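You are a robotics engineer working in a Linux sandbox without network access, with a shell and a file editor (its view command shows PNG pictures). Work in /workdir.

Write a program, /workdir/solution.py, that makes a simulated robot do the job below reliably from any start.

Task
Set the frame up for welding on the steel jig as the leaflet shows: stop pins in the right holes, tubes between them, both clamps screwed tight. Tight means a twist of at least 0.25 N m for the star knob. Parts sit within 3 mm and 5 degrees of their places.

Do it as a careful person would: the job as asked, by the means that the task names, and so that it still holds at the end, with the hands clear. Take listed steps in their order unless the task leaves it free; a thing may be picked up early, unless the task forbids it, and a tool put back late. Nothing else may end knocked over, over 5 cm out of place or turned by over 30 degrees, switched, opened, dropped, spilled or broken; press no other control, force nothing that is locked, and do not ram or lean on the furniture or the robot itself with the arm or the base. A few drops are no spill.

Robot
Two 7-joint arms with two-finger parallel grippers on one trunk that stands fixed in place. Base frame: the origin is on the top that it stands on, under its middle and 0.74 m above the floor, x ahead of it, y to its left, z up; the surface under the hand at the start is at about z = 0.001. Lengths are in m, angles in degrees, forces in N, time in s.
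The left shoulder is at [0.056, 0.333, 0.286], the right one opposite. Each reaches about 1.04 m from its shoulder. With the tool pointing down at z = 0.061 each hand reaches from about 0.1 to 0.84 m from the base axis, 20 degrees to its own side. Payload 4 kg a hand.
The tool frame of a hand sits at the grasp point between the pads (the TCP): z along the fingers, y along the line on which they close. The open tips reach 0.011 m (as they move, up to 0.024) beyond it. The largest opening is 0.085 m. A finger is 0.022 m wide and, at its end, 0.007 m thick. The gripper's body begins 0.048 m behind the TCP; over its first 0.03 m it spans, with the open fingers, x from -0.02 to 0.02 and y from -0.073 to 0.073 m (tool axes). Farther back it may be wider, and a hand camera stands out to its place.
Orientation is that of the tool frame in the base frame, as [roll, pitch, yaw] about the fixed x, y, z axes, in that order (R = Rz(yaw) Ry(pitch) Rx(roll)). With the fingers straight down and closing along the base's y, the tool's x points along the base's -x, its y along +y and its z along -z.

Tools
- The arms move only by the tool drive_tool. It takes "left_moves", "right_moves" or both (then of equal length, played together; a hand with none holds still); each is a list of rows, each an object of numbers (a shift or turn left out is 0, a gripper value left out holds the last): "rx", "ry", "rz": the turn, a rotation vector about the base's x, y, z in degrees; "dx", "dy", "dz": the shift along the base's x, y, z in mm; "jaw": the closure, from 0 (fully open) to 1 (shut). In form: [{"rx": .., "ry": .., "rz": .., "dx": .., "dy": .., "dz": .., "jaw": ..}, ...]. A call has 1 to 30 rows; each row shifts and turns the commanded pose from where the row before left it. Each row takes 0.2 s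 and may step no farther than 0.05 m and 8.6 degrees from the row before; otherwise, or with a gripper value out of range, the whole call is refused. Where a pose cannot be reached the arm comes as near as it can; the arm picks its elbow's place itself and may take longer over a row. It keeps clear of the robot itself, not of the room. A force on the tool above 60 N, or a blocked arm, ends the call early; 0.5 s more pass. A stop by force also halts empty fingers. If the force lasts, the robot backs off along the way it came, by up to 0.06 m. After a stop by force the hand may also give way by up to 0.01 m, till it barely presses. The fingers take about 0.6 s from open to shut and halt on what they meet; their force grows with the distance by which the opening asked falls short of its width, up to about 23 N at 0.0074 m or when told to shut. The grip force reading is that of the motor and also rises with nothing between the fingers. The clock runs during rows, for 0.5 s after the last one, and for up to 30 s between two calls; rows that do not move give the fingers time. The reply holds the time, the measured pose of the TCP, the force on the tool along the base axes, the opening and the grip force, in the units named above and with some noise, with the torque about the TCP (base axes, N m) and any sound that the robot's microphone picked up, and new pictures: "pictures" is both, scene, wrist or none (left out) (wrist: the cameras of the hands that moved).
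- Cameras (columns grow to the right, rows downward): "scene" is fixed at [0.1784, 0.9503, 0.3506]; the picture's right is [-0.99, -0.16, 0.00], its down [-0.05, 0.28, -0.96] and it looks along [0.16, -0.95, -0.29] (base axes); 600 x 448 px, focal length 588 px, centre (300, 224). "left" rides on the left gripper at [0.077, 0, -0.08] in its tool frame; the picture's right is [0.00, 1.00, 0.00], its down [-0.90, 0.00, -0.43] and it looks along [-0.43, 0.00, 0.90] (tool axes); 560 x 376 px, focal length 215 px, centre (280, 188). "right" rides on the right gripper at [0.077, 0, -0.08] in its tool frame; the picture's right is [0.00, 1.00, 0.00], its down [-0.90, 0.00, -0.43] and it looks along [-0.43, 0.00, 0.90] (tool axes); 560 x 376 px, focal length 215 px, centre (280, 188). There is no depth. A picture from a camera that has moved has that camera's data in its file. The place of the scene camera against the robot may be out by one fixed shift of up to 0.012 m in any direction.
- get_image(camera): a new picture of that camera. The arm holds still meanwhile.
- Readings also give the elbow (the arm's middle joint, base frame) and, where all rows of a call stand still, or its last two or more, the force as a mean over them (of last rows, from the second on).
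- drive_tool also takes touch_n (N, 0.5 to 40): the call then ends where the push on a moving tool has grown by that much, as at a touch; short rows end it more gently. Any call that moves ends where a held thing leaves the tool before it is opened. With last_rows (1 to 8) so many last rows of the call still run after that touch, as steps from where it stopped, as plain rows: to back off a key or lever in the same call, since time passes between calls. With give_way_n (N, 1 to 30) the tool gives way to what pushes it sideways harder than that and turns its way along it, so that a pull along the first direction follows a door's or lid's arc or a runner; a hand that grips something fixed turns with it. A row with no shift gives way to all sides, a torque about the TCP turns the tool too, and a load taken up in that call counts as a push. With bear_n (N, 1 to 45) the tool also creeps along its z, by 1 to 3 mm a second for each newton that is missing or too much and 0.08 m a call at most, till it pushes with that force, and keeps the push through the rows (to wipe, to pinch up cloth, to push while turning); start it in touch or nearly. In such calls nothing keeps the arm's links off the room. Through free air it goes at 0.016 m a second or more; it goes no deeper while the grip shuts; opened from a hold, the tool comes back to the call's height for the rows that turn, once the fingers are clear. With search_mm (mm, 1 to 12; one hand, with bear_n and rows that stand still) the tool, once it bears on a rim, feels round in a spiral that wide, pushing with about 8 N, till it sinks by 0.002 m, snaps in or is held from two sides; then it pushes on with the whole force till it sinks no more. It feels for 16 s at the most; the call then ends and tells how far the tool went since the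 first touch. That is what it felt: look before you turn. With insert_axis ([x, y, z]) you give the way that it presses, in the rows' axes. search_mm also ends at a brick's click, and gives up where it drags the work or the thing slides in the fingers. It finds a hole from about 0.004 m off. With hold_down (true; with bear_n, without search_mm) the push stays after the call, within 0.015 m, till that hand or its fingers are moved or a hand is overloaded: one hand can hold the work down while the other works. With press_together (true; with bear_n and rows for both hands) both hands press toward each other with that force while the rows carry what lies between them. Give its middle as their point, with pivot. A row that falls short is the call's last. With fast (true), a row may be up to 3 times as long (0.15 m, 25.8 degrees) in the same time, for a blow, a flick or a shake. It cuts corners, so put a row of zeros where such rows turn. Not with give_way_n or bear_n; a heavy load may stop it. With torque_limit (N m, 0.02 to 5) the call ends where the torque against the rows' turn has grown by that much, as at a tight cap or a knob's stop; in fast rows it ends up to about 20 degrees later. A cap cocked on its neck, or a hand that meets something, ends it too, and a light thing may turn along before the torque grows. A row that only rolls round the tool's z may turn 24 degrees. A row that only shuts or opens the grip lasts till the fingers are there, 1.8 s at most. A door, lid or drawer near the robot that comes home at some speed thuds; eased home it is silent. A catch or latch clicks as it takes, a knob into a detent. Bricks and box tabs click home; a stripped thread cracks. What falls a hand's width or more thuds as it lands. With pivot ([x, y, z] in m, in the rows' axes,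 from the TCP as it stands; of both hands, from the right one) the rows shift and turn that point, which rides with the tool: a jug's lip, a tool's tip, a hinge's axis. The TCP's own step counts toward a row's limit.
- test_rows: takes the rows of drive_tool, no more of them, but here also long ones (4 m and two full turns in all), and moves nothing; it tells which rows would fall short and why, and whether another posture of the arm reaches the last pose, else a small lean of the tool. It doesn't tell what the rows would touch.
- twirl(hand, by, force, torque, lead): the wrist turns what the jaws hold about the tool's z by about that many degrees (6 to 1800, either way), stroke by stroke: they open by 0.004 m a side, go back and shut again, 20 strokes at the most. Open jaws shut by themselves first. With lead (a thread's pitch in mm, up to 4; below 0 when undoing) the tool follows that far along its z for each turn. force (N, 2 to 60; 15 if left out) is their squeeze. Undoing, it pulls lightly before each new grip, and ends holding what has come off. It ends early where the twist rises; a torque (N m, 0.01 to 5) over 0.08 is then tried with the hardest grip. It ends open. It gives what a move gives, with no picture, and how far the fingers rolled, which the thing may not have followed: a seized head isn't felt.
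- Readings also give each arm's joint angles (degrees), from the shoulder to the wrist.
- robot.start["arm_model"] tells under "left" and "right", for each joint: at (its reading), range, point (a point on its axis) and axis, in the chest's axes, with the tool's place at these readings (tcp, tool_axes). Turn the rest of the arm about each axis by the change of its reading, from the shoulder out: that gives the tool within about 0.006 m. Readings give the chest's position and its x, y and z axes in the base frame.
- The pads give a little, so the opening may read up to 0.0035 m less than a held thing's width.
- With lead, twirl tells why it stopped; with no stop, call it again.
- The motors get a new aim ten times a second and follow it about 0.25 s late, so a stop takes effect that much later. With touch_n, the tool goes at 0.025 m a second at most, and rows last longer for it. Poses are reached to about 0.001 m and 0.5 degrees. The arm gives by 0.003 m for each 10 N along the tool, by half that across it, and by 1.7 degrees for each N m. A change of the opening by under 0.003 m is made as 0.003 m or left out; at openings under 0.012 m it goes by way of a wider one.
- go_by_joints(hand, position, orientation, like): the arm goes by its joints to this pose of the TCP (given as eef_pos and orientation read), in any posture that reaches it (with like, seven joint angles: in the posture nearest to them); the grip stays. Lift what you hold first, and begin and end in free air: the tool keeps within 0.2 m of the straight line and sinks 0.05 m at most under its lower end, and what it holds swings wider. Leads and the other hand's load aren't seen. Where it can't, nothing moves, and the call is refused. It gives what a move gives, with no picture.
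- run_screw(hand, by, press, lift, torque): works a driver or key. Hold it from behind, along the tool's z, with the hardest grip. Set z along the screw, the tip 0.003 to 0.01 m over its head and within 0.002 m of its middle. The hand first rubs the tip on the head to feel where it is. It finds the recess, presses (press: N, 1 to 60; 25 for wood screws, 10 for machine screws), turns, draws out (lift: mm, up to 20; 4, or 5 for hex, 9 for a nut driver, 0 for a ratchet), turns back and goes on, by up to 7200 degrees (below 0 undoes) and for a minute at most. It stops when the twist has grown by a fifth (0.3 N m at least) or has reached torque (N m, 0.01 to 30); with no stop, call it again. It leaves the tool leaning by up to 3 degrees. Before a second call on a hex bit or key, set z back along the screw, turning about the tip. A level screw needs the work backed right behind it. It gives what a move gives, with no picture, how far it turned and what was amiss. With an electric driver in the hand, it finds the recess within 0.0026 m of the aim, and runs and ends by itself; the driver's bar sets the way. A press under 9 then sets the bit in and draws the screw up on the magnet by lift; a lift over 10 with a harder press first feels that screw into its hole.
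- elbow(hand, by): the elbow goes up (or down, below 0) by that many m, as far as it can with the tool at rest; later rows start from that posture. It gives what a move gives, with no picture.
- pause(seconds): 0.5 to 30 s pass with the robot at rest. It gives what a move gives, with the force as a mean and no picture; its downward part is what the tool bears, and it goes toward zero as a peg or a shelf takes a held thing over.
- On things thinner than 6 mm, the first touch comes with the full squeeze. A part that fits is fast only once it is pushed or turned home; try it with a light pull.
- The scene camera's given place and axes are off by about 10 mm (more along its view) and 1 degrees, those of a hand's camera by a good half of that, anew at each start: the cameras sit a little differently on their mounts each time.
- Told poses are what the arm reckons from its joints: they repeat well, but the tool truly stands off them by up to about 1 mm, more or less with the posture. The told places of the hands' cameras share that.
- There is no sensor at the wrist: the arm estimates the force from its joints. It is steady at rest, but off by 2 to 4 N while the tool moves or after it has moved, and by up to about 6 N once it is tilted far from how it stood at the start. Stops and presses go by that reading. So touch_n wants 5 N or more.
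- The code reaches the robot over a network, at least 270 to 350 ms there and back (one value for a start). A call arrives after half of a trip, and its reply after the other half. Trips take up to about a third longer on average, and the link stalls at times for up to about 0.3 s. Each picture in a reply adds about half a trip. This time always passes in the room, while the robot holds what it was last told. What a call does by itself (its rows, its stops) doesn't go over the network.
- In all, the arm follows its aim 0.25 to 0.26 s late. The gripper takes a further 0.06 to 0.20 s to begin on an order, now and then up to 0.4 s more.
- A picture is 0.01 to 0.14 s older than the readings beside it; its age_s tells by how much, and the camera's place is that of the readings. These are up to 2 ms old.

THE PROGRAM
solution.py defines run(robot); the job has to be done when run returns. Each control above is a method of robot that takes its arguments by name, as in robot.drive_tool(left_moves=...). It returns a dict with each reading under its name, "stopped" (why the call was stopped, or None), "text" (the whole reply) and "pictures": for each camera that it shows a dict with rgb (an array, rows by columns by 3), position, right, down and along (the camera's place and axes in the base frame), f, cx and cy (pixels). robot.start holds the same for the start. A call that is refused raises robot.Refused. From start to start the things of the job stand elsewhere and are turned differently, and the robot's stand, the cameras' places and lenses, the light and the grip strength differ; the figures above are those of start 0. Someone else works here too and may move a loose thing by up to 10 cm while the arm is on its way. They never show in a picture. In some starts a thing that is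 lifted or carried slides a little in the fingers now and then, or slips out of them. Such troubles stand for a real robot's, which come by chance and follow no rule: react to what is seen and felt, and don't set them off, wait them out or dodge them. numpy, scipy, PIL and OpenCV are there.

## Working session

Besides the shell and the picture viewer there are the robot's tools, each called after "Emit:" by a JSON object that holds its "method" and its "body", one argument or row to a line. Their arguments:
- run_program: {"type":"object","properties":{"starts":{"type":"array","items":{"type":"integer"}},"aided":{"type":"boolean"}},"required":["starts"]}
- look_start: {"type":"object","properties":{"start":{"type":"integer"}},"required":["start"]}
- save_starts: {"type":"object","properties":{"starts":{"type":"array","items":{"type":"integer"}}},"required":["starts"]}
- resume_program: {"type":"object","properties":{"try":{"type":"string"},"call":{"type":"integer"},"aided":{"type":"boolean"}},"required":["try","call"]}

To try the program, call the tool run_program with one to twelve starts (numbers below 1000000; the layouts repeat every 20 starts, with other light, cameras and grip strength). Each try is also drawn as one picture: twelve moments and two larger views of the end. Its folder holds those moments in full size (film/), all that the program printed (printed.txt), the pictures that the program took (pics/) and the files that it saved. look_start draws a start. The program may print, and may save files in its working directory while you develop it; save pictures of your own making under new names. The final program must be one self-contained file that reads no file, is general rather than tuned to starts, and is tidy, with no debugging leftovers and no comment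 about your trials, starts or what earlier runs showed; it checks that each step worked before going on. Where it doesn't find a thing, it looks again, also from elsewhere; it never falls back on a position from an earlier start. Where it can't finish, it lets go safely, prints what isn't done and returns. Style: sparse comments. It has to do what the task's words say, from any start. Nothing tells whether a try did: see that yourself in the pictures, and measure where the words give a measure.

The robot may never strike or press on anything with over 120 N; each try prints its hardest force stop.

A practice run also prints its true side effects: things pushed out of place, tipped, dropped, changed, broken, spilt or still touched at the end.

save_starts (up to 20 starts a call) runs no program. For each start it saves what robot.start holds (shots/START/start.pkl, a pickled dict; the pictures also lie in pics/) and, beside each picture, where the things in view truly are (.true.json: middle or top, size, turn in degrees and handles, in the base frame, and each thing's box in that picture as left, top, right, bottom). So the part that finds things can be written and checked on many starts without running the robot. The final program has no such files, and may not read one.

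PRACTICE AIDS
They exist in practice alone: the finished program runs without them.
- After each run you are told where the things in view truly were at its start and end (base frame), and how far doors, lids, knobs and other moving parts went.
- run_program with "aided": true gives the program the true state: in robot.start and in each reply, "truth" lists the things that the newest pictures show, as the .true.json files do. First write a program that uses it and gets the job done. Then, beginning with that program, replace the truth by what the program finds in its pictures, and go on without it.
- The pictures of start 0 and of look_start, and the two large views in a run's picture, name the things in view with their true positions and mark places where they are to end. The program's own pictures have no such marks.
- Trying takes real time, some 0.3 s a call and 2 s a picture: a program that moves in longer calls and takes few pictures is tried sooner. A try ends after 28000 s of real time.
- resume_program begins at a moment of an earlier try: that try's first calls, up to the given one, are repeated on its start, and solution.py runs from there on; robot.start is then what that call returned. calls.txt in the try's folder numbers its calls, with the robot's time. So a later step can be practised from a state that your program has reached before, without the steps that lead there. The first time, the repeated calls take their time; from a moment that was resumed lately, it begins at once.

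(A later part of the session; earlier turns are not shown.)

```bash
cd /workdir && cat src/10_geometry.py src/15_parts.py
```

```text
"""Sets the tube frame up on the welding jig: stop pins, tubes, clamp bars, star knobs."""
from collections import namedtuple
from functools import cached_property, lru_cache
from itertools import islice, product, takewhile

import cv2
import numpy as np
from scipy import ndimage
from scipy.optimize import least_squares
from scipy.spatial.transform import Rotation

UP = np.array([0.0, 0.0, 1.0])
CHANCE = np.random.default_rng(0)
PLATE_Z, STUD_Z, RACK_Z = 0.035, 0.087, 0.026
HOLES = np.array([(0.05 * i, 0.05 * j, 0.0) for i in range(-2, 3) for j in range(-3, 4)
                  if (i, abs(j)) != (0, 1)])


def turn(axis, degrees):
    return Rotation.from_rotvec(np.radians(degrees) * np.asarray(axis, float)).as_matrix()


def pose(p=(0, 0, 0), yaw=0.0, R=None):
    T = np.eye(4)
    T[:3, :3] = turn(UP, yaw) if R is None else R
    T[:3, 3] = p
    return T


def inv(T):
    return pose(-T[:3, :3].T @ T[:3, 3], R=T[:3, :3].T)


def apply(T, points):
    return np.asarray(points, float) @ T[:3, :3].T + T[:3, 3]


def shifted(T, by):
    return pose(T[:3, 3] + by, R=T[:3, :3])


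def twist(x):
    """A pose from a shift in m and a rotation vector in radians."""
    return pose(x[:3], R=Rotation.from_rotvec(x[3:6]).as_matrix())


def rotvec(R):
    return Rotation.from_matrix(R).as_rotvec(degrees=True)


def apart(A, B):
    """Distance in m and angle in degrees between two poses."""
    return np.linalg.norm(A[:3, 3] - B[:3, 3]), np.linalg.norm(rotvec(A[:3, :3] @ B[:3, :3].T))


def unit(v):
    return v / np.maximum(np.linalg.norm(v, axis=-1, keepdims=True), 1e-9)


def wrap(degrees):
    return (degrees + 180) % 360 - 180


def heading(v):
    return np.degrees(np.arctan2(v[1], v[0]))


def tool_axes(yaw, lean=0.0):
    """Fingers down, the camera looking toward yaw; a positive lean lowers the camera."""
    return turn(UP, yaw) @ turn((0, 1, 0), 180 - lean)


def away(tool):
    """The steepest way up that lies in the plane between the fingers."""
    return unit(UP - tool[2, 1] * tool[:3, 1])


def ring(radius, n):
    a = np.arange(n) * 2 * np.pi / n
    return radius * np.c_[np.cos(a), np.sin(a)]


def ramp(x, low, high):
    return np.clip((x - low) / (high - low), 0, 1)


class Box:
    """An obstacle: a box round a pose, rounded by a radius."""

    def __init__(self, T, half, radius=0.0):
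        self.T, self.half, self.radius = T, np.array(half, float), radius

    @classmethod
    def rod(cls, a, b, radius):
        z = unit(b - a)
        x = unit(np.cross(z, (0.6, 0.8, 0.01)))
        return cls(pose((a + b) / 2, R=np.c_[x, np.cross(z, x), z]),
                   (0, 0, np.linalg.norm(b - a) / 2), radius)

    def moved(self, T):
        return Box(T @ self.T, self.half, self.radius)

    def local(self, points):
        return (points - self.T[:3, 3]) @ self.T[:3, :3]

    def distance(self, points):
        d = np.abs(self.local(points)) - self.half
        return np.linalg.norm(np.maximum(d, 0), axis=-1) + np.minimum(d.max(-1), 0) - self.radius

    def hides(self, points, eye):
        start = self.local(eye)
        way = self.local(points) - start + 1e-9
        half = (self.half + 0.85 * self.radius) * np.sign(way)
        enter, leave = ((-half - start) / way).max(-1), ((half - start) / way).min(-1)
        return (enter < leave) & (leave > 0) & (enter < 0.985)


def clearance(balls, T, obstacles):
    """The least distance from balls (x, y, z, radius) carried by the poses T to the obstacles."""
    T = np.reshape(T, (-1, 4, 4))
    points = balls[:, :3] @ T[:, :3, :3].transpose(0, 2, 1) + T[:, None, :3, 3]
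    middle = points.mean((0, 1))
    reach = (np.linalg.norm(points - middle, axis=-1) + balls[:, 3]).max()
    least = 0.1
    for box in obstacles:
        if box.distance(middle) - reach < least:
            least = min(least, (box.distance(points) - balls[:, 3]).min())
    return least


def tip_reach(gap):
    """How far the finger tips stand beyond the TCP at an opening."""
    return np.interp(gap, [0, 0.025, 0.042, 0.06, 0.085], [0.024, 0.0235, 0.0222, 0.019, 0.011])


def hand_balls(gap):
    tip, y = tip_reach(gap), gap / 2
    finger = [(x, y + 0.0035, tip - back, 0.0035) for x in (-0.0075, 0, 0.0075)
              for back in (0.0035, 0.013, 0.023, 0.033)]
    finger += [(0, y + 0.011, tip - 0.048, 0.014), (0, y + 0.018, tip - 0.064, 0.017),
               (0, 0.035 + gap / 4, -0.068, 0.02)]
    body = [(0, 0, -0.1, 0.042), (0, 0, -0.15, 0.047), (0, 0, -0.21, 0.048), (0, 0, -0.26, 0.05),
            (0, 0, -0.31, 0.06), (0.079, 0, -0.086, 0.026), (0.055, 0, -0.165, 0.04)]
    return np.array(finger + [(x, -y, z, r) for x, y, z, r in finger] + body)


def finger_boxes(gap):
    """What of the gripper stands in its own camera's picture."""
    tip, y = tip_reach(gap), gap / 2
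    boxes = [Box(pose((0, 0, -0.075)), (0.022, 0.04, 0.022))]
    for side in (1, -1):
        knuckle, root = np.array([0, side * (y + 0.011), tip - 0.04]), np.array([0, side * 0.016, -0.07])
        z = unit(knuckle - root)
        link = pose((knuckle + root) / 2, R=np.c_[(1, 0, 0), np.cross(z, (1, 0, 0)), z])
        boxes += [Box(pose((0, side * (y + 0.0045), tip - 0.019)), (0.012, 0.0045, 0.02)),
                  Box(pose((0, side * (y + 0.012), tip - 0.033)), (0.009, 0.008, 0.016)),
                  Box(pose((0, side * (y + 0.026), tip - 0.062)), (0.015, 0.02, 0.022)),
                  Box(link, (0.02, 0.006, np.linalg.norm(knuckle - root) / 2))]
    return boxes


def prism_edges(outline, low, high, bevel=(0, 0), caps=(1, -1)):
    """Points on a prism's edges: place, direction, the two faces' normals, edge number, curved side."""
    curved = len(outline) > 4
    along = np.c_[unit(np.roll(outline, -1, 0) - outline), np.zeros(len(outline))]
    out = np.cross(along, UP)
    rows = []
    for i, (a, b) in enumerate(zip(outline, np.roll(outline, -1, 0))):
        n = 1 if curved else int(np.clip(np.linalg.norm(b - a) / 0.003, 3, 16))
        for cap in caps:
            number = i * 4 // len(outline) + 5 * (cap + 1)
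            inset, z = (bevel[1], high) if cap > 0 else (bevel[0], low)
            rows += [(*(a + s * (b - a) - inset * out[i, :2]), z, *along[i], *out[i], *(cap * UP), number, 0)
                     for s in 0.06 + 0.88 * (np.arange(n) + 0.5) / n]
        n = min(int((high - low) / 0.004), 8 if curved else 3)
        rows += [(*a, low + (high - low) * s, *UP, *out[i - 1], *out[i], 20 + i * 4 // len(outline), curved)
                 for s in (np.arange(n) + 0.5) / max(n, 1)]
    return np.array(rows)


class Kind:
    """The shape of one sort of part; its frame lies in the face that it rests on when in place."""

    def __init__(self, name, count, colour, prisms, marks, symmetries, stances, sides):
        self.name, self.count, self.colour, self.symmetries = name, count, colour, np.array(symmetries)
        self.solids, edges, skin, balls = [], [], [], []
        for outline, low, high, *bevel in prisms:
            middle, half = (outline.max(0) + outline.min(0)) / 2, np.ptp(outline, axis=0) / 2
            round_off = 0.005 * (len(outline) > 4)
            self.solids.append(Box(pose((*middle, (low + high) / 2)),
                                   np.r_[half, (high - low) / 2] - round_off, round_off))
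            edges.append(prism_edges(outline, low, high, *bevel))
            rim = edges[-1][edges[-1][:, 11] > 0.5][::2]
            for cap, z in ((1, high), (-1, low)):
                skin += [(*(p[:2] - 0.004 * p[6:8]), z, *(cap * UP)) for p in rim]
            skin += [(*p[:2], (low + high) / 2, *p[6:9]) for p in rim]
            balls += [(*p, z, 0) for p in np.vstack([rim[:, :2], outline[:4]]) for z in (low, high)]
        for k, solid in enumerate(self.solids):
            edges = [rows if j == k else rows[solid.distance(rows[:, :3]) > 1e-5] for j, rows in enumerate(edges)]
        for outline, z, cap in marks:
            rows = prism_edges(outline, z, z, caps=(cap,))
            rows[:, 6:9], rows[:, 12] = rows[:, 9:12], 0
            edges.append(rows)
        self.edges = np.vstack([rows + np.eye(14)[12] * 100 * k for k, rows in enumerate(edges)])
        self.skin, self.balls = np.array(skin), np.array(balls)
        self.middle = UP * (self.balls[:, 2].min() + self.balls[:, 2].max()) / 2
        self.length = np.ptp(self.balls[:, 0])
        self.slender = self.length > 0.1
        self.stances = [SAME] + [self.standing(turn((1, 0, 0), roll)) for roll in stances]
        self.grips = [grip for side in sides for grip in self.grips_from(*side)]
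        self.grip_axes = np.array([grip.T[:3, 2] for grip in self.grips])

    def standing(self, R):
        return pose(-UP * (self.balls[:, :3] @ R[2]).min(), R=R)

    def releases(self):
        """The ways to let the part go on the bench top, each with the stance that it falls into."""
        tips = (0, 38, -38) if self.slender else (0,)
        return [(self.standing(turn((1, 0, 0), tip) @ stance[:3, :3]), stance)
                for stance in self.stances[self is PIN:] for tip in tips]

    def grips_from(self, cost, frame, width, depth, leans):
        """Poses of the tool in the part's frame, each with a cost and the part's width there."""
        offsets = [s for s in (0, 0.02, -0.02, 0.04, -0.04, 0.06, -0.06) if abs(s) < 0.3 * self.length]
        flips = (0,) if any(np.allclose(S, HALF) for S in self.symmetries) else (0, 180)
        for flip, lean, offset, short in product(flips, leans, offsets, (0, 0.004, 0.008, 0.012, 0.015)):
            if depth - short > (-0.006 if self.slender else 0):
                R = tool_axes(flip, lean)
                tcp = np.array([offset, 0, 0]) + R[:, 2] * (depth - short - tip_reach(width))
                yield Grip(cost + abs(offset) * 80 + short * 250, frame @ pose(tcp, R=R), width)

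    def slants(self, T):
        """For each grip, how near to straight down the tool can be at a part that lies at T."""
        down = -(T @ self.symmetries)[:, 2, :3] @ self.grip_axes.T
        return np.degrees(np.arccos(np.clip(down.max(0), -1, 1)))

    def tilt(self, T):
        """How far from upright a part lies."""
        return np.degrees(np.arccos(np.clip((T @ self.symmetries)[:, 2, 2].max(), -1, 1)))

    def alike(self, A, B):
        """The pose that looks like A and is turned least from B."""
        if self is PIN:
            M = A[:3, :3].T @ B[:3, :3]
            return A @ pose(yaw=heading((M[0, 0] + M[1, 1], M[1, 0] - M[0, 1])))
        return max(A @ self.symmetries, key=lambda T: np.trace(T[:3, :3].T @ B[:3, :3]))

    def level(self, mm):
        """The spread of a search among level poses."""
        return mm, mm, 0, 0, 0, mm * 0.1 / self.length if self.slender else 12

    def loose(self, mm):
        yaw = self.level(mm)[5]
        return mm, mm, mm, 2.5 * mm, 2 * yaw if self.slender else 10, yaw

    def boxes(self, T):
        return [solid.moved(T) for solid in self.solids]


def mitred(length):
    return np.array([(-length / 2, -0.0125), (length / 2, -0.0125),
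                     (length / 2 - 0.025, 0.0125), (0.025 - length / 2, 0.0125)])


def oblong(x, y, middle=(0, 0)):
    return np.array([(-x, -y), (x, -y), (x, y), (-x, y)]) / 2 + middle


def turned_over(height, axis):
    return pose((0, 0, height), R=turn(axis, 180))


def rolled(height, degrees):
    return pose((0, 0, height), R=turn((1, 0, 0), degrees))


Grip = namedtuple('Grip', 'cost T width')
SAME, HALF = np.eye(4), pose(yaw=180)
ALONG, ALL_ROUND = range(-60, 61, 15), range(-180, 180, 15)
STAR = ring(1, 36) * np.tile([0.0208, 0.0203, 0.0183, 0.0181, 0.0183, 0.0203], 6)[:, None]
TUBE_SIDES = [(0, rolled(0.0125, a), 0.025, 0.0095, ALONG) for a in (0, 90, 180, 270)]

PIN = Kind('stop pin', 8, 'brass',
           prisms=[(ring(0.0125, 24), 0, 0.038, (0, 0.0017)), (ring(0.0075, 24), -0.02, 0, (0.001, 0))],
           marks=[], symmetries=[pose(yaw=a) for a in range(0, 360, 15)], stances=(90, 180),
           sides=[(0, rolled(0.02, 0), 0.025, 0.0145, ALL_ROUND)]
           + [(4, rolled(0.009, a), 0.058, 0.0095, [0]) for a in (90, 270)])
LONG = Kind('long tube', 2, 'steel', prisms=[(mitred(0.272), 0, 0.025)],
            marks=[(oblong(0.0134, 0.009, (0, 0.008)), 0.025, 1)],
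            symmetries=[SAME], stances=(90, 270, 180), sides=TUBE_SIDES)
SHORT = Kind('short tube', 2, 'steel', prisms=[(mitred(0.172), 0, 0.025)], marks=[],
             symmetries=[SAME, turned_over(0.025, (0, 1, 0))], stances=(90, 270), sides=TUBE_SIDES)
CROSS = Kind('cross tube', 1, 'steel',
             prisms=[(oblong(0.122, 0.025), 0, 0.025)]
             + [(oblong(0.008, 0.012, (x, 0)), 0.023, 0.025) for x in (-0.065, 0.065)],
             marks=[], symmetries=[SAME, HALF], stances=(90, 180), sides=TUBE_SIDES)
BAR = Kind('clamp bar', 2, 'red', prisms=[(oblong(0.168, 0.028), 0, 0.015)],
           marks=[(ring(0.0055, 12), 0.015, 1), (ring(0.0055, 12), 0, -1)],
           symmetries=[SAME, HALF, turned_over(0.015, (0, 1, 0)), turned_over(0.015, (1, 0, 0))], stances=(90,),
           sides=[(0, rolled(0.0075, 0), 0.028, 0.0045, ALONG), (0, rolled(0.0075, 90), 0.015, 0.0095, ALONG)])
KNOB = Kind('star knob', 2, 'black', prisms=[(STAR, 0.012, 0.027), (ring(0.011, 24), 0, 0.012)],
            marks=[(ring(0.0053, 12), 0.027, 1), (ring(0.0053, 12), 0, -1)],
            symmetries=[pose(yaw=a) for a in range(0, 360, 60)], stances=(52, 90, 180),
            sides=[(a / 100, pose((0, 0, 0.0195), a), 0.0405, 0.0095, ALL_ROUND) for a in (0, 15, 30, 45)]
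            + [(4, rolled(0.0135, a), 0.027, 0.0095, (-15, 0, 15, 30)) for a in (90, 270)])
KINDS = [PIN, LONG, SHORT, CROSS, BAR, KNOB]
```

```bash
cd /workdir && cat src/20_vision.py src/25_fit.py
```

```text
def sample(image, uv):
    """Bilinear samples of an image at any array of pixel places."""
    flat = np.reshape(uv, (-1, 2)).astype(np.float32)
    n = len(flat)
    flat = np.pad(flat, ((0, 1024 - n % 1024), (0, 0))).reshape(-1, 1024, 2)
    out = cv2.remap(image, flat, None, cv2.INTER_LINEAR, borderMode=cv2.BORDER_REPLICATE)
    return out.reshape(-1, *image.shape[2:])[:n].reshape(*np.shape(uv)[:-1], *image.shape[2:])


def edge_maps(rgb):
    """How clear an edge runs through each pixel, for eight directions of its normal."""
    smooth = cv2.GaussianBlur(np.log(rgb + 0.3), (0, 0), 0.8)
    du, dv = (cv2.Sobel(smooth, -1, *order, scale=0.125) for order in ((1, 0), (0, 1)))
    uu, uv, vv = (du * du).mean(2), (du * dv).mean(2), (dv * dv).mean(2)
    strength, angle = np.sqrt(uu + vv), np.arctan2(2 * uv, uu - vv)
    strength = ramp(strength / (strength + 0.03), 0.2, 0.85)
    return np.array([strength * ramp(np.cos(angle - k * np.pi / 4), 0.4, 0.9) for k in range(8)], np.float32)


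def direction_bin(along):
    return np.round(np.arctan2(along[..., 0], -along[..., 1]) * 8 / np.pi).astype(int) % 8


class Camera:
    """A hand camera, placed by the tool's pose and its own seat on the hand."""

    def __init__(self, arm, tool, gap, screens):
        self.arm, self.tool = arm, tool
        self.screens = screens + [box.moved(tool) for box in finger_boxes(gap)]
        self.seat(arm.eye)

    def seat(self, eye):
        T = self.tool @ eye
        self.p, self.R = T[:3, 3], T[:3, :3]

    def project(self, points):
        q = (points - self.p) @ self.R
        return q[..., :2] / np.maximum(q[..., 2:], 1e-3) * self.arm.focal + self.arm.centre

    def onto(self, uv, z):
        x = (uv - self.arm.centre) / self.arm.focal
        d = np.concatenate([x, np.ones_like(x[..., :1])], -1) @ self.R.T
        return self.p + d * (z - self.p[2]) / np.minimum(d[..., 2:], -1e-3)

    def inside(self, uv, margin=3):
        return ((uv >= margin) & (uv <= self.arm.size - 1 - margin)).all(-1)

    def shows(self, points, boxes=()):
        clear = self.inside(self.project(points))
        for box in [*self.screens, *boxes]:
            clear[clear] = ~box.hides(points[clear], self.p)
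        return clear


class View(Camera):
    def __init__(self, arm, picture, screens):
        super().__init__(arm, arm.at, arm.gap, screens)
        self.raw = np.asarray(picture['rgb'], np.float32)

    @cached_property
    def rgb(self):
        return self.raw / self.arm.white.astype(np.float32)

    @cached_property
    def tints(self):
        """How much each pixel looks like each material."""
        r, g, b = cv2.GaussianBlur(self.rgb, (0, 0), 0.8).transpose(2, 0, 1) + 0.03
        light, red, blue = (r + g + b) / 3, np.log(r / g), np.log(b / g)
        green = ramp(red, -0.05, -0.1) * ramp(blue, -0.03, -0.08)
        grey = (1 - green) * ramp(red, 0.2, 0.12) * ramp(blue, -0.32, -0.22)
        return dict(green=green, red=ramp(red, 0.4, 0.6), black=grey * ramp(light, 0.8, 0.6),
                    brass=ramp(blue, -0.48, -0.66) * ramp(red, 0.5, 0.38),
                    steel=grey * (0.5 * ramp(light, 0.3, 0.6) + 0.5 * ramp(light, 1.05, 1.3)))

    @cached_property
    def edges(self):
        """Edge maps, from sharp to widely smeared."""
        maps = edge_maps(self.rgb)
        return [maps] + [np.array([cv2.GaussianBlur(cv2.dilate(m, np.ones((n, n))), (0, 0), n / 2) for m in maps])
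                         for n in (3, 7)]


def find_jig(view):
    """The pose of the hole pattern in one picture and the number of holes that agree with it."""
    cell, n = 0.0025, 400
    origin = view.p[:2] - cell * n / 2
    grid = np.stack(np.meshgrid(*[np.arange(n) * cell] * 2, indexing='ij'), -1) + origin
    uv = view.project(np.dstack([grid, np.full((n, n), PLATE_Z)]))
    grey = sample(view.raw.mean(2), uv) + 5
    rim = np.zeros((15, 15), np.uint8)
    rim[tuple((7.5 + ring(5.6, 24)).astype(int).T)] = 1
    dark = 1 - cv2.blur(grey, (3, 3)) / cv2.erode(cv2.blur(grey, (2, 2)), rim)
    dark = cv2.dilate(np.clip(dark / 0.4, 0, 1) * view.inside(uv), np.ones((2, 2)))
    best = -1, None
    for yaw in np.arange(-30, 31, 1.5):
        steps = np.round(apply(pose(yaw=yaw), HOLES)[:, :2] / cell).astype(int)
        score = sum(dark[80 + i:n - 80 + i, 80 + j:n - 80 + j] for i, j in steps)
        i, j = np.unravel_index(cv2.GaussianBlur(score, (0, 0), 1).argmax(), score.shape)
        if score[i, j] > best[0]:
            best = score[i, j], pose((*grid[i + 80, j + 80], PLATE_Z), yaw)
    return best[1], best[0]


def find_holes(view, jig, slack=0.0):
    """The holes that show whole: their places on the jig and their centres in the picture."""
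    grey = view.raw.mean(2)
    centres = apply(jig, HOLES)
    if slack:
        steps = np.arange(-slack, slack + 1e-6, 0.001)
        shifts = np.stack(np.meshgrid(steps, steps, [0]), -1).reshape(-1, 1, 3)
        seen = centres[view.inside(view.project(centres), 15)]
        darkness = sample(cv2.GaussianBlur(grey, (0, 0), 2), view.project(seen + shifts)).sum(1)
        centres = centres + shifts[darkness.argmin()]
    spokes = np.c_[ring(1, 24), np.zeros(24)]
    radii = np.arange(0.002, 0.0145, 0.0002)
    places, pixels = [], []
    for place, centre in zip(HOLES, centres):
        for _ in range(3):
            uv = view.project(centre + spokes[:, None] * radii[:, None])
            profile = sample(grey, uv)
            plate = np.median(profile[:, -8:], axis=1)
            level = np.median(plate)
            if (not view.inside(uv).all() or plate.std() > 0.15 * level or level < 25
                    or np.percentile(profile[:, :10], 30) > 0.6 * level):
                break
            slope = ndimage.gaussian_filter1d(profile, 2, axis=1, order=1)
            last = len(radii) - 1 - (profile < 0.8 * plate[:, None])[:, ::-1].argmax(1)
            near = np.abs(np.arange(len(radii)) - last[:, None] + 1) <= 7
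            rim = spokes[:, :2] * radii[np.where(near, slope, 0).argmax(1), None]
            weight = np.ones(24)
            for _ in range(4):
                A = np.c_[2 * rim, np.ones(24)] * weight[:, None]
                x = np.linalg.lstsq(A, (rim ** 2).sum(1) * weight, rcond=None)[0]
                radius = np.sqrt(max(x[2] + x[:2] @ x[:2], 0))
                error = np.linalg.norm(rim - x[:2], axis=1) - radius
                weight = 1 / np.hypot(1, error / 0.0003)
            centre = centre + np.r_[x[:2], 0]
        else:
            if 0.0062 < radius < 0.009 and np.percentile(np.abs(error), 80) < 0.0006:
                places.append(place)
                pixels.append(view.project(centre))
    return np.reshape(places, (-1, 3)), np.reshape(pixels, (-1, 2))


def calibrate(views, eye, jig):
    """The camera's seat on the hand and the jig's pose, from several views of the holes."""
    def unpack(x):
        return eye @ twist(x[:6]), jig @ pose((x[6], x[7], 0), np.degrees(x[8]))

    def misfit(x):
        seat, plate = unpack(x)
        errors = [x[:6] * np.repeat((20, 10), 3)]
        for view, (places, pixels) in zip(views, holes):
            view.seat(seat)
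            errors.append((view.onto(pixels, PLATE_Z) - apply(plate, places))[:, :2].ravel() * 1000)
        return np.concatenate(errors)

    for slack in (0.02, 0.0):
        holes = [find_holes(view, jig, slack) for view in views]
        fit = least_squares(misfit, np.zeros(9), loss='soft_l1', f_scale=0.4, x_scale=0.01)
        eye, jig = unpack(fit.x)
        misfit(np.zeros(9))
    good = sum(len(places) >= 6 for places, _ in holes) >= 3 and np.median(np.abs(fit.fun)) < 0.4
    return eye, jig, good


def register(view, jig):
    """The jig's pose as this one view has it."""
    places, pixels = find_holes(view, jig)
    seen = view.onto(pixels, PLATE_Z)
    trust = np.minimum(0.15 / np.linalg.norm(seen - view.p, axis=1), 1)[:, None] ** 2

    def moved(x):
        return jig @ pose((x[0], x[1], 0), x[2] * 300)

    def misfit(x):
        return np.r_[x * 400, ((seen - apply(moved(x), places))[:, :2] * trust).ravel() * 1000]

    return moved(least_squares(misfit, np.zeros(3), loss='soft_l1', f_scale=0.3, x_scale=0.001).x)


def plate_colour(views, jig):
    spots = apply(jig, HOLES[(HOLES[:, 0] < 0.09) & (HOLES[:, 1] < 0.14)] + (0.025, 0.025, 0))
    return np.median(np.vstack([sample(v.raw, v.project(spots[v.shows(spots)])) for v in views]), 0)


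def facing(edges, toward):
    """Which edges show from a direction given in the part's frame."""
    a, b = (edges[:, 6:9] * toward).sum(1), (edges[:, 9:12] * toward).sum(1)
    return np.where(edges[:, 13] > 0, (a > 0) != (b > 0), np.maximum(a, b) > 0.1)


class Fit:
    """A part's outline laid over one or more views."""

    def __init__(self, kind, T, views, boxes=()):
        self.kind, self.T, self.views, self.boxes = kind, T, views, boxes

    def visible(self, view):
        E, skin = self.kind.edges, self.kind.skin
        eye = apply(inv(self.T), view.p)
        keep = facing(E, unit(eye - E[:, :3]))
        for k, solid in enumerate(self.kind.solids):
            keep &= (E[:, 12] // 100 == k) | ~solid.hides(E[:, :3], eye)
        E, skin = E[keep], skin[(skin[:, 3:] * unit(eye - skin[:, :3])).sum(1) > 0.3]
        return [rows[view.shows(apply(self.T, rows[:, :3]), self.boxes)] for rows in (E, skin)]

    def variants(self, frame, x):
        moves = np.tile(np.eye(4), (len(x), 1, 1))
        moves[:, :3, :3], moves[:, :3, 3] = Rotation.from_rotvec(x[:, 3:]).as_matrix(), x[:, :3]
        return frame @ moves @ inv(frame) @ self.T

    @staticmethod
    def pixels(view, poses, points):
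        return view.project(points @ poses[..., :3, :3].swapaxes(-1, -2) + poses[..., None, :3, 3])

    def search(self, frame, spread):
        """Tries many nearby poses, ever closer round the best ones."""
        mean, shape = np.zeros(6), np.diag(spread)
        parts = [(view, *self.visible(view)) for view in self.views]
        for blur in (2, 2, 2, 1, 1, 1, 0):
            x = mean + CHANCE.standard_normal((400, 6)) @ shape
            poses, score = self.variants(frame, x), -0.002 * ((x / spread) ** 2).sum(1)
            for view, E, skin in parts:
                if len(E) and len(skin):
                    uv = self.pixels(view, poses, E[:, :3])
                    bins = direction_bin(self.pixels(view, poses, E[:, :3] + 0.001 * E[:, 3:6]) - uv)
                    u, v = np.clip(np.round(uv).astype(int), 0, view.arm.size - 1).T
                    score += view.edges[blur][bins, v.T, u.T].mean(1)
                    score += 0.4 * sample(view.tints[self.kind.colour], self.pixels(view, poses, skin[:, :3])).mean(1)
            best = x[np.argsort(-score)[:30]]
            mean = best[:15].mean(0)
            shape = np.linalg.cholesky(1.5 * np.cov(best.T) + np.diag(spread / 50) ** 2).T
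        self.T = self.variants(frame, best[:5].mean(0)[None])[0]
        return self

    def offsets(self, view, E, reach):
        """For each edge point: its normal in the picture, the way to the nearest edge, that edge's strength."""
        uv = self.pixels(view, self.T, E[:, :3])
        along = unit(self.pixels(view, self.T, E[:, :3] + 0.001 * E[:, 3:6]) - uv)
        normal = along[:, ::-1] * (1, -1)
        steps = np.arange(-reach - 3, reach + 3.01, 0.25)
        lines = uv[:, None] + normal[:, None] * steps[:, None]
        profile = sum(sample(view.rgb, lines + k * along[:, None]) for k in (-1, 0, 1)) / 3
        slope = np.linalg.norm(ndimage.gaussian_filter1d(profile, 2.5, axis=1, order=1), axis=2) * 4
        peaks = (slope >= np.roll(slope, 1, 1)) & (slope >= np.roll(slope, -1, 1)) & (np.abs(steps) <= reach)
        slope /= profile.mean((1, 2))[:, None] + 0.3
        at = (peaks * slope / (slope + 0.1) / (1 + (steps / reach) ** 2)).argmax(1)
        return normal, steps[at], (slope * peaks)[np.arange(len(E)), at]

    def settle(self, frame, spread):
        """Draws the outline onto the nearest edges and rates the result."""
        total = np.zeros(6)
        for reach in (2.5, 2, 1.5, 1.5):
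            poses = self.variants(frame, np.vstack([np.zeros(6), np.eye(6) * 1e-5]))
            A, b, w = [np.diag(0.4 / spread)], [-total * 0.4 / spread], []
            for view in self.views:
                E = self.visible(view)[0]
                if len(E):
                    normal, offset, strength = self.offsets(view, E, reach)
                    uv = self.pixels(view, poses, E[:, :3])
                    A.append(((uv[1:] - uv[0]) * normal).sum(2).T / 1e-5)
                    b.append(offset)
                    w.append(ramp(strength, 0.02, 0.1))
            A, b, w, x = np.vstack(A), np.concatenate(b), np.concatenate([np.ones(6), *w]), np.zeros(6)
            for _ in range(4):
                weight = w / np.hypot(1, (A @ x - b) / (0.3 * reach) * (np.arange(len(b)) >= 6))
                x = np.linalg.lstsq(A * weight[:, None], b * weight, rcond=None)[0]
            self.T, total = self.variants(frame, x[None])[0], total + x
        return self.rate()

    def rate(self):
        """Sets how much of the part shows, how well its edges agree and how well its colour does."""
        E = self.kind.edges
        upper = E[facing(E, self.T[2, :3] + 0.001) & (np.abs(E[:, 3:6] @ self.T[2, :3]) < 0.7), 12]
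        numbers, hits, tints = [np.zeros(0)], [np.zeros(0)], [np.zeros(1)]
        for view in self.views:
            E, skin = self.visible(view)
            if len(E):
                _, offset, strength = self.offsets(view, E, 1.5)
                numbers.append(E[:, 12])
                hits.append(ramp(strength, 0.025, 0.05) * ramp(np.abs(offset), 1.5, 0.9))
                tints.append(sample(view.tints[self.kind.colour], self.pixels(view, self.T, skin[:, :3])))
        by_view = [each for each in hits if len(each) > 12]
        numbers, hits = np.concatenate(numbers), np.concatenate(hits)
        sides = [hits[numbers == n] for n in np.unique(upper) if (upper == n).sum() > 3]
        self.shown = np.mean([len(side) > 1 for side in sides]) * (len(by_view) >= min(len(self.views), 2))
        self.match = hits.sum() / max(len(hits), 8)
        self.agreement = (self.match + min([each.mean() for each in sides + by_view if len(each) > 1], default=0)) / 2
        self.tint = np.concatenate(tints).mean()
        self.good = self.agreement > 0.6 and self.tint > 0.45 and self.shown > 0.5
        return self

    def refine(self, spread, frame=None):
        """Spread: how far the pose may be out, in mm and degrees, along the frame's axes."""
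        if frame is None:
            frame = pose(apply(self.T, self.kind.middle), heading(self.T[:, 0]))
        spread = np.r_[np.array(spread[:3]) / 1000, np.radians(spread[3:])] + 1e-6
        return self.search(frame, spread).settle(frame, spread)


def candidates(view, kind, stance, floor, middle, radius, most):
    """Scores and likely poses of a part that stands in a given way on a level floor, from one view."""
    cell = 0.003 if kind.slender else 0.002
    E = kind.edges[facing(kind.edges, stance[2, :3] + 0.001)]
    E = E[(np.abs(E[:, 3:6] @ stance[2, :3]) < 0.7) & (E[:, 12] < 100)]
    rim, along = apply(stance, E[:, :3]), E[:, 3:6] @ stance[:3, :3].T
    skin = apply(stance, kind.skin[kind.skin[:, 3:] @ stance[2, :3] > 0.6, :3])[:24]
    reach = np.linalg.norm(rim[:, :2], axis=1).max()
    pad, n = int(reach / cell) + 2, 2 * int(radius / cell)
    steps = (np.arange(n + 2 * pad) - n / 2 - pad) * cell
    grid = np.dstack([*np.meshgrid(steps + middle[0], steps + middle[1]), np.full((len(steps),) * 2, floor + rim[:, 2].mean())])
    uv, hidden = view.project(grid), ~view.shows(grid)
    tint = sample(view.tints[kind.colour], uv) * ~hidden
    if tint.sum() < 30:
        return []
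    edges = np.array([cv2.dilate(m, np.ones((2, 2))) for m in edge_maps(sample(view.rgb, uv))])
    edges[:, hidden], tint[hidden] = 0.3, 0.3
    span = 360 / sum(abs((stance @ S @ inv(stance))[2, 2] - 1) < 1e-6 for S in kind.symmetries)
    best, best_yaw = np.zeros((n, n)), np.zeros((n, n))

    def window(image, point):
        u, v = np.round(point[:2] / cell).astype(int) + pad
        return image[v:v + n, u:u + n]

    for yaw in np.arange(0, span, np.degrees(1.6 * cell / reach)):
        R = turn(UP, yaw).T
        score = (sum(window(edges[k], p) for p, k in zip(rim @ R, direction_bin(along @ R))) / len(rim)
                 * sum(window(tint, p) for p in skin @ R) / len(skin))
        best_yaw[score > best], best = yaw, np.maximum(best, score)
    peaks = np.argwhere((best == ndimage.maximum_filter(best, int(0.024 / cell))) & (best > 0.2))
    peaks = sorted(map(tuple, peaks), key=lambda at: -best[at])[:most]
    return [(best[v, u], pose((*grid[v + pad, u + pad, :2], floor), best_yaw[v, u]) @ stance) for v, u in peaks]
```

```bash
cd /workdir && cat src/30_arm.py src/40_bench.py
```

```text
class Trouble(Exception):
    """A step did not go as planned and may be tried again."""


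class Stuck(Exception):
    """The job cannot go on."""


class Arm:
    UPPER, FORE, HAND = 0.4208, 0.3143, 0.3097
    FULL = 0.085

    def __init__(self, link, name):
        self.link, self.name = link, name
        self.side = 1 if name == 'left' else -1
        model, picture = link.reply['arm_model'][name], link.reply['pictures'][name]
        self.foot = np.r_[np.add(link.reply['chest position'], model['point'][0])[:2], 0]
        self.shoulder = self.foot + UP * link.reply['chest position'][2]
        self.aim = self.at
        self.held = self.grasp = self.width = self.jig = None
        axes = Rotation.from_matrix(np.c_[picture['right'], picture['down'], picture['along']])
        self.eye = inv(self.at) @ pose(picture['position'], R=axes.as_matrix())
        self.focal, self.centre = picture['f'], np.array([picture['cx'], picture['cy']]) - 0.5
        self.size = np.array(np.shape(picture['rgb'])[1::-1])
        self.white = np.full(3, 100.0)

    def read(self, what):
        return self.link.reply[f'{self.name}_{what}']

    @property
    def at(self):
        R = Rotation.from_euler('xyz', self.read('orientation'), degrees=True).as_matrix()
        return pose(self.read('eef_pos'), R=R)

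    @property
    def gap(self):
        return self.read('finger_gap')

    @property
    def lost_hold(self):
        return self.held is not None and self.gap < self.width - 0.01

    def links(self):
        T = self.at
        joints = [self.shoulder, np.array(self.read('elbow')), apply(T, (0, 0, -self.HAND)), apply(T, (0, 0, -0.05))]
        return [Box.rod(a, b, r) for a, b, r in zip(joints, joints[1:], (0.06, 0.06, 0.09))]

    def posture(self, T):
        """The right-handed joint angles for a pose with the elbow straight up, and the arm's stretch."""
        z = T[:3, 2]
        span = T[:3, 3] - self.HAND * z - self.shoulder
        stretch = np.linalg.norm(span)
        out = unit(span * (1, 1, 0))
        across = np.cross(UP, out)
        at_shoulder = (self.UPPER ** 2 + stretch ** 2 - self.FORE ** 2) / (2 * self.UPPER * stretch)
        at_elbow = (stretch ** 2 - self.UPPER ** 2 - self.FORE ** 2) / (2 * self.UPPER * self.FORE)
        lift = np.arccos(span[2] / stretch) - np.arccos(np.clip(at_shoulder, -1, 1))
        flex = np.arccos(np.clip(at_elbow, -1, 1))
        fore = np.sin(lift + flex) * out + np.cos(lift + flex) * UP
        hinge = np.cross(fore, z)
        hinge = unit(hinge * np.sign(hinge @ across + 0.15) + 0.05 * across)
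        swing = np.arctan2(np.cross(across, hinge) @ fore, across @ hinge)
        bend = np.arctan2(np.cross(fore, z) @ hinge, fore @ z)
        roll = np.arctan2(hinge @ T[:3, 0], -hinge @ T[:3, 1])
        return np.degrees([np.arctan2(out[1], out[0]), lift, 0, flex, -swing, bend, roll]), stretch

    def strain(self, T):
        """How awkward a pose is; infinite when it is out of reach."""
        (azimuth, lift, _, _, swing, bend, roll), stretch = self.posture(T)
        if not 0.25 < stretch < 0.728 or lift < 0 or max(abs(bend), abs(swing)) > 112 or max(abs(roll), abs(azimuth)) > 165:
            return np.inf
        return (max(0.28 - stretch, 0) * 20 + max(stretch - 0.62, 0) * 15 + max(12 - lift, 0) / 8
                + max(abs(roll) - 115, 0) / 20 + max(abs(swing) - 45, 0) / 40)

    def roll(self):
        """The present wrist roll, on the side of its stop where the last joint really is."""
        joint = -self.side * self.read('joint angles')[6]
        return joint + wrap(self.posture(self.aim)[0][6] - joint)

    def swivel(self):
        return abs(self.read('joint angles')[2])

    def route(self, A, B, height, roll, pace=1.0):
        """Poses from A up to a height, across and down to B that keep the wrist off its stop."""
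        def split(T):
            tilt = turn(unit(np.cross(-UP, T[:3, 2])), np.degrees(np.arccos(np.clip(-T[2, 2], -1, 1))))
            yaw = heading(-(tilt.T @ T[:3, 0]))
            return yaw, rotvec(tool_axes(yaw).T @ T[:3, :3])

        (yaw_a, tilt_a), (yaw_b, tilt_b) = split(A), split(B)
        a, b = (T[:2, 3] - self.foot[:2] for T in (A, B))
        swing, lengths = heading(b) - heading(a), np.linalg.norm([a, b], axis=1)
        best = np.inf, None
        for spin in wrap(yaw_b - yaw_a) + np.array([0, 360, -360]):
            across = []
            for s in np.linspace(0, 1, 3 + int(max(np.linalg.norm(b - a) / 0.045, abs(spin) / 16, abs(swing) / 12))):
                xy, turned = a + s * (b - a), s ** pace if pace >= 1 else 1 - (1 - s) ** (1 / pace)
                radius = max(np.linalg.norm(xy), min(np.interp(s, (0, 1), lengths), 0.36))
                angle = heading(xy) if abs(swing) < 120 else heading(a) + s * swing
                tilt = Rotation.from_rotvec(tilt_a + turned * (tilt_b - tilt_a), degrees=True).as_matrix()
                z = max(height, np.interp(s, (0, 1), (A[2, 3], B[2, 3])))
                across.append(pose(self.foot + turn(UP, angle) @ (radius, 0, z), R=tool_axes(yaw_a + turned * spin) @ tilt))
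            end = abs(np.unwrap([roll] + [self.posture(T)[0][6] for T in across], period=360)[-1])
            if end < best[0]:
                best = end, across + [B]
            if end < 180:
                break
        return best[1]

    def rows(self, path, step, angle):
        """Rows of at most step m and angle degrees that follow the path."""
        poses, rows = [self.aim, *path], []
        for A, B in zip(poses, poses[1:]):
            shift, spin = B[:3, 3] - A[:3, 3], rotvec(B[:3, :3] @ A[:3, :3].T)
            n = int(np.ceil(max(np.linalg.norm(shift) / step, np.linalg.norm(spin) / angle) - 1e-4))
            rows += [np.r_[shift * 1000, spin] / max(n, 1)] * n
        return rows or [np.zeros(6)]

    def spelled(self, rows, gap=None):
        moves = [dict(zip(('dx', 'dy', 'dz', 'rx', 'ry', 'rz'), map(float, row))) for row in rows]
        if gap is not None:
            moves[0]['jaw'] = float(np.clip(1 - gap / self.FULL, 0, 1))
        return {f'{self.name}_moves': moves}

    def reaches(self, path):
        keep = np.unique(np.linspace(0, len(path) - 1, 30).round().astype(int))
        try:
            return 'short' not in self.link.robot.test_rows(**self.spelled(self.rows([path[i] for i in keep], 9, 180)))['text']
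        except self.link.robot.Refused:
            return False

    def move(self, path, step=0.048, gap=None, **options):
        """Follows a path; tells whether it ended early, at a touch."""
        rows = self.rows(np.reshape(path, (-1, 4, 4)), step, 8.4)
        for first in range(0, len(rows), 30):
            batch, start = rows[first:first + 30], self.aim
            stopped = self.link.call('drive_tool', **self.spelled(batch, gap), **options)['stopped'] or ''
            for row in batch:
                self.aim = pose(self.aim[:3, 3] + row[:3] / 1000,
                                R=Rotation.from_rotvec(row[3:], degrees=True).as_matrix() @ self.aim[:3, :3])
            touched = 'as much as was asked' in stopped
            if touched:
                way = unit(self.aim[:3, 3] - start[:3, 3])
                self.aim = shifted(start, way * (way @ (self.at[:3, 3] - start[:3, 3])))
            off, askew = apart(self.aim, self.at)
            if off > 0.003 or askew > 1.5 or (stopped and not touched):
                self.aim = self.at
            if self.lost_hold:
                raise Trouble(f'the {self.held.kind.name} slipped out')
            if touched:
                return True
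            if stopped or off > 0.012 or askew > 6:
                raise Trouble(f'the {self.name} arm did not get there: {stopped}')
        return False

    def shift(self, by, **options):
        return self.move(shifted(self.aim, by), **options)

    def grip(self, gap):
        self.move(self.aim, gap=gap)

    def home_in(self, T, heights):
        """Comes down over a pose in steps, each of which makes up for the miss of the one before."""
        slack, twisted = np.zeros(3), np.eye(3)
        for k, height in enumerate(heights):
            wanted = shifted(T, UP * height)
            self.move(pose(wanted[:3, 3] + slack, R=twisted @ T[:3, :3]), step=0.02)
            miss, askew = wanted[:3, 3] - self.at[:3, 3], T[:3, :3] @ self.at[:3, :3].T
            if np.linalg.norm(miss[:2]) < 0.00035 and np.linalg.norm(rotvec(askew)) < 0.3:
                break
            slack, twisted = slack + miss * (1, 1, 0), askew @ twisted

    def straighten(self, T=None):
        """Goes by the joints to a pose, or stays, with the elbow straight up."""
        T = self.aim if T is None else T
        like = self.posture(T)[0] * np.resize([-self.side, 1], 7)
        try:
            self.link.call('go_by_joints', hand=self.name, position=T[:3, 3].tolist(), like=like.tolist(),
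                           orientation=Rotation.from_matrix(T[:3, :3]).as_euler('xyz', degrees=True).tolist())
        except self.link.robot.Refused:
            return False
        self.aim = T if apart(T, self.at)[0] < 0.003 else self.at
        return apart(T, self.at)[0] < 0.01


class Link:
    """The robot, its newest readings and its two arms."""

    def __init__(self, robot):
        self.robot, self.reply = robot, robot.start
        self.arms = [Arm(self, 'right'), Arm(self, 'left')]

    def call(self, tool, **arguments):
        self.reply = getattr(self.robot, tool)(**arguments)
        return self.reply

    def other(self, arm):
        return self.arms[arm is self.arms[0]]

    def trunk(self):
        return [Box.rod(np.zeros(3), UP * 0.05, 0.044), Box(pose((-0.015, 0, 0.09)), (0.094, 0.03, 0.022)),
                Box.rod(UP * 0.1, np.array([-0.17, 0, 0.8]), 0.025),
                *(Box.rod(arm.foot, arm.shoulder, 0.052) for arm in self.arms)]


class Part:
    def __init__(self, kind, T, strayed):
        self.kind, self.T, self.strayed = kind, T, strayed
        self.barred = []

    @property
    def middle(self):
        return apply(self.T, self.kind.middle)


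class Bench:
    """What is known of the work place, and the moves among its things."""
    CELL = 0.005

    def __init__(self, robot):
        self.link = Link(robot)
        self.arms = self.link.arms
        self.jig = self.rack = None
        self.leaflet = -0.32, 0.32
        self.parts = []
        self.cells = np.dstack([*np.mgrid[-0.55:0.42:self.CELL, -0.65:0.8:self.CELL]])
        self.bare = np.zeros(self.cells.shape[:2], bool)

    def stands(self):
        """The leaflet stand behind the jig, and the room kept for the next work place's."""
        if self.jig is None:
            return []
        slope = pose(R=turn((0, 1, 0), 27)) @ pose((0.08, 0, 0.14))
        return [Box(self.jig @ pose((0.165, (a + b) / 2, -PLATE_Z)) @ slope, (0.08, (b - a) / 2, 0.165))
                for a, b in (self.leaflet, (0.57, 1.05))]

    def plate(self):
        return Box(self.jig @ pose((0, 0, -PLATE_Z / 2)), (0.125, 0.175, PLATE_Z / 2))

    def studs(self):
        return [Box(self.jig @ pose((0, y, 0)), (0.004, 0.004, STUD_Z - PLATE_Z)) for y in (-0.05, 0.05)]

    def things(self, without=None):
        """What a part may rest on, besides the bench top."""
        skipped = [without] + [arm.held for arm in self.arms]
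        return ([self.plate()] + [self.rack] * (self.rack is not None)
                + [box for part in self.parts if part not in skipped for box in part.kind.boxes(part.T)])

    def obstacles(self, without=None):
        fixed = [Box(pose((0, 0, -0.5)), (3, 3, 0.5))] + self.link.trunk()
        if self.jig is None:
            return fixed + [Box(pose((0.9, 0, 0)), (0.45, 3, 0.28))]
        wall = Box(self.jig @ pose((0.91, 0, 0)), (0.5, 3, 3))
        return fixed + [wall] + self.stands() + self.studs() + self.things(without)

    def floor(self, z=0.0):
        """The cells of the bench top, in the base frame."""
        return apply(self.jig, np.dstack([self.cells, np.full(self.bare.shape, z - PLATE_Z)]))

    def cell_of(self, points):
        at = np.round((apply(inv(self.jig), points)[..., :2] - self.cells[0, 0]) / self.CELL).astype(int)
        return tuple(np.moveaxis(np.clip(at, 0, np.array(self.bare.shape) - 1), -1, 0))

    def way(self, arm, A, B, roll, gaps, load, grasp, links=()):
        """The lowest route from A to B that passes everything, or None."""
        balls, margin = np.vstack([hand_balls(gap) for gap in gaps]), 0.015
        obstacles = [*self.obstacles(load), Box(SAME, (3, 3, 0.025)), *links]
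        if load:
            points = load.kind.balls
            balls = np.vstack([balls, np.c_[apply(inv(grasp), points[:, :3]), points[:, 3]]])
            margin = 0.007 + 0.03 * load.kind.length
        for height in np.arange(max(min(A[2, 3], B[2, 3]), 0.05), 0.42, 0.012):
            for pace in (1, 3, 1 / 3):
                path = arm.route(A, B, height, roll, pace)
                across = [T for P, Q in zip(path[:-2], path[1:-1]) for T in (P, (P + Q) / 2, Q)]
                if (all(0.247 < arm.posture(T)[1] < 0.732 for T in path)
                        and clearance(balls, across, obstacles) > margin):
                    return path
        return None

    def travel(self, arm, T, gap=None):
        """Takes a hand, with what it holds, to a pose; tells whether it found a way."""
        other = self.link.other(arm)
        if T is not self.rest(arm):
            self.park(other)
        for again in (False, True):
            path = self.way(arm, arm.aim, T, arm.roll(), (arm.gap, gap or arm.gap), arm.held, arm.grasp, other.links())
            if path and arm.reaches(path):
                arm.move(path, 0.03 if arm.held else 0.048, gap)
                if not arm.held and arm.swivel() > 25:
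                    arm.straighten()
                return True
            if arm.held or again or arm.swivel() < 8 or not arm.straighten():
                break
        return False

    @lru_cache
    def rest(self, arm):
        return pose(arm.foot + turn(UP, 62 * arm.side) @ (0.41, 0, 0.29), R=tool_axes(62 * arm.side + 180))

    def park(self, arm):
        rest = self.rest(arm)
        if apart(arm.aim, rest)[0] > 0.02 and not (self.travel(arm, rest) or arm.straighten(rest)):
            raise Trouble(f'the {arm.name} arm cannot get out of the way')

    def withdraw(self, arm, by):
        way = away(arm.aim)
        heights = [h for h in np.arange(0.04, by + 0.001, 0.01) if 0.247 < arm.posture(shifted(arm.aim, way * h))[1] < 0.73]
        arm.shift(way * max(heights, default=0.04))
```

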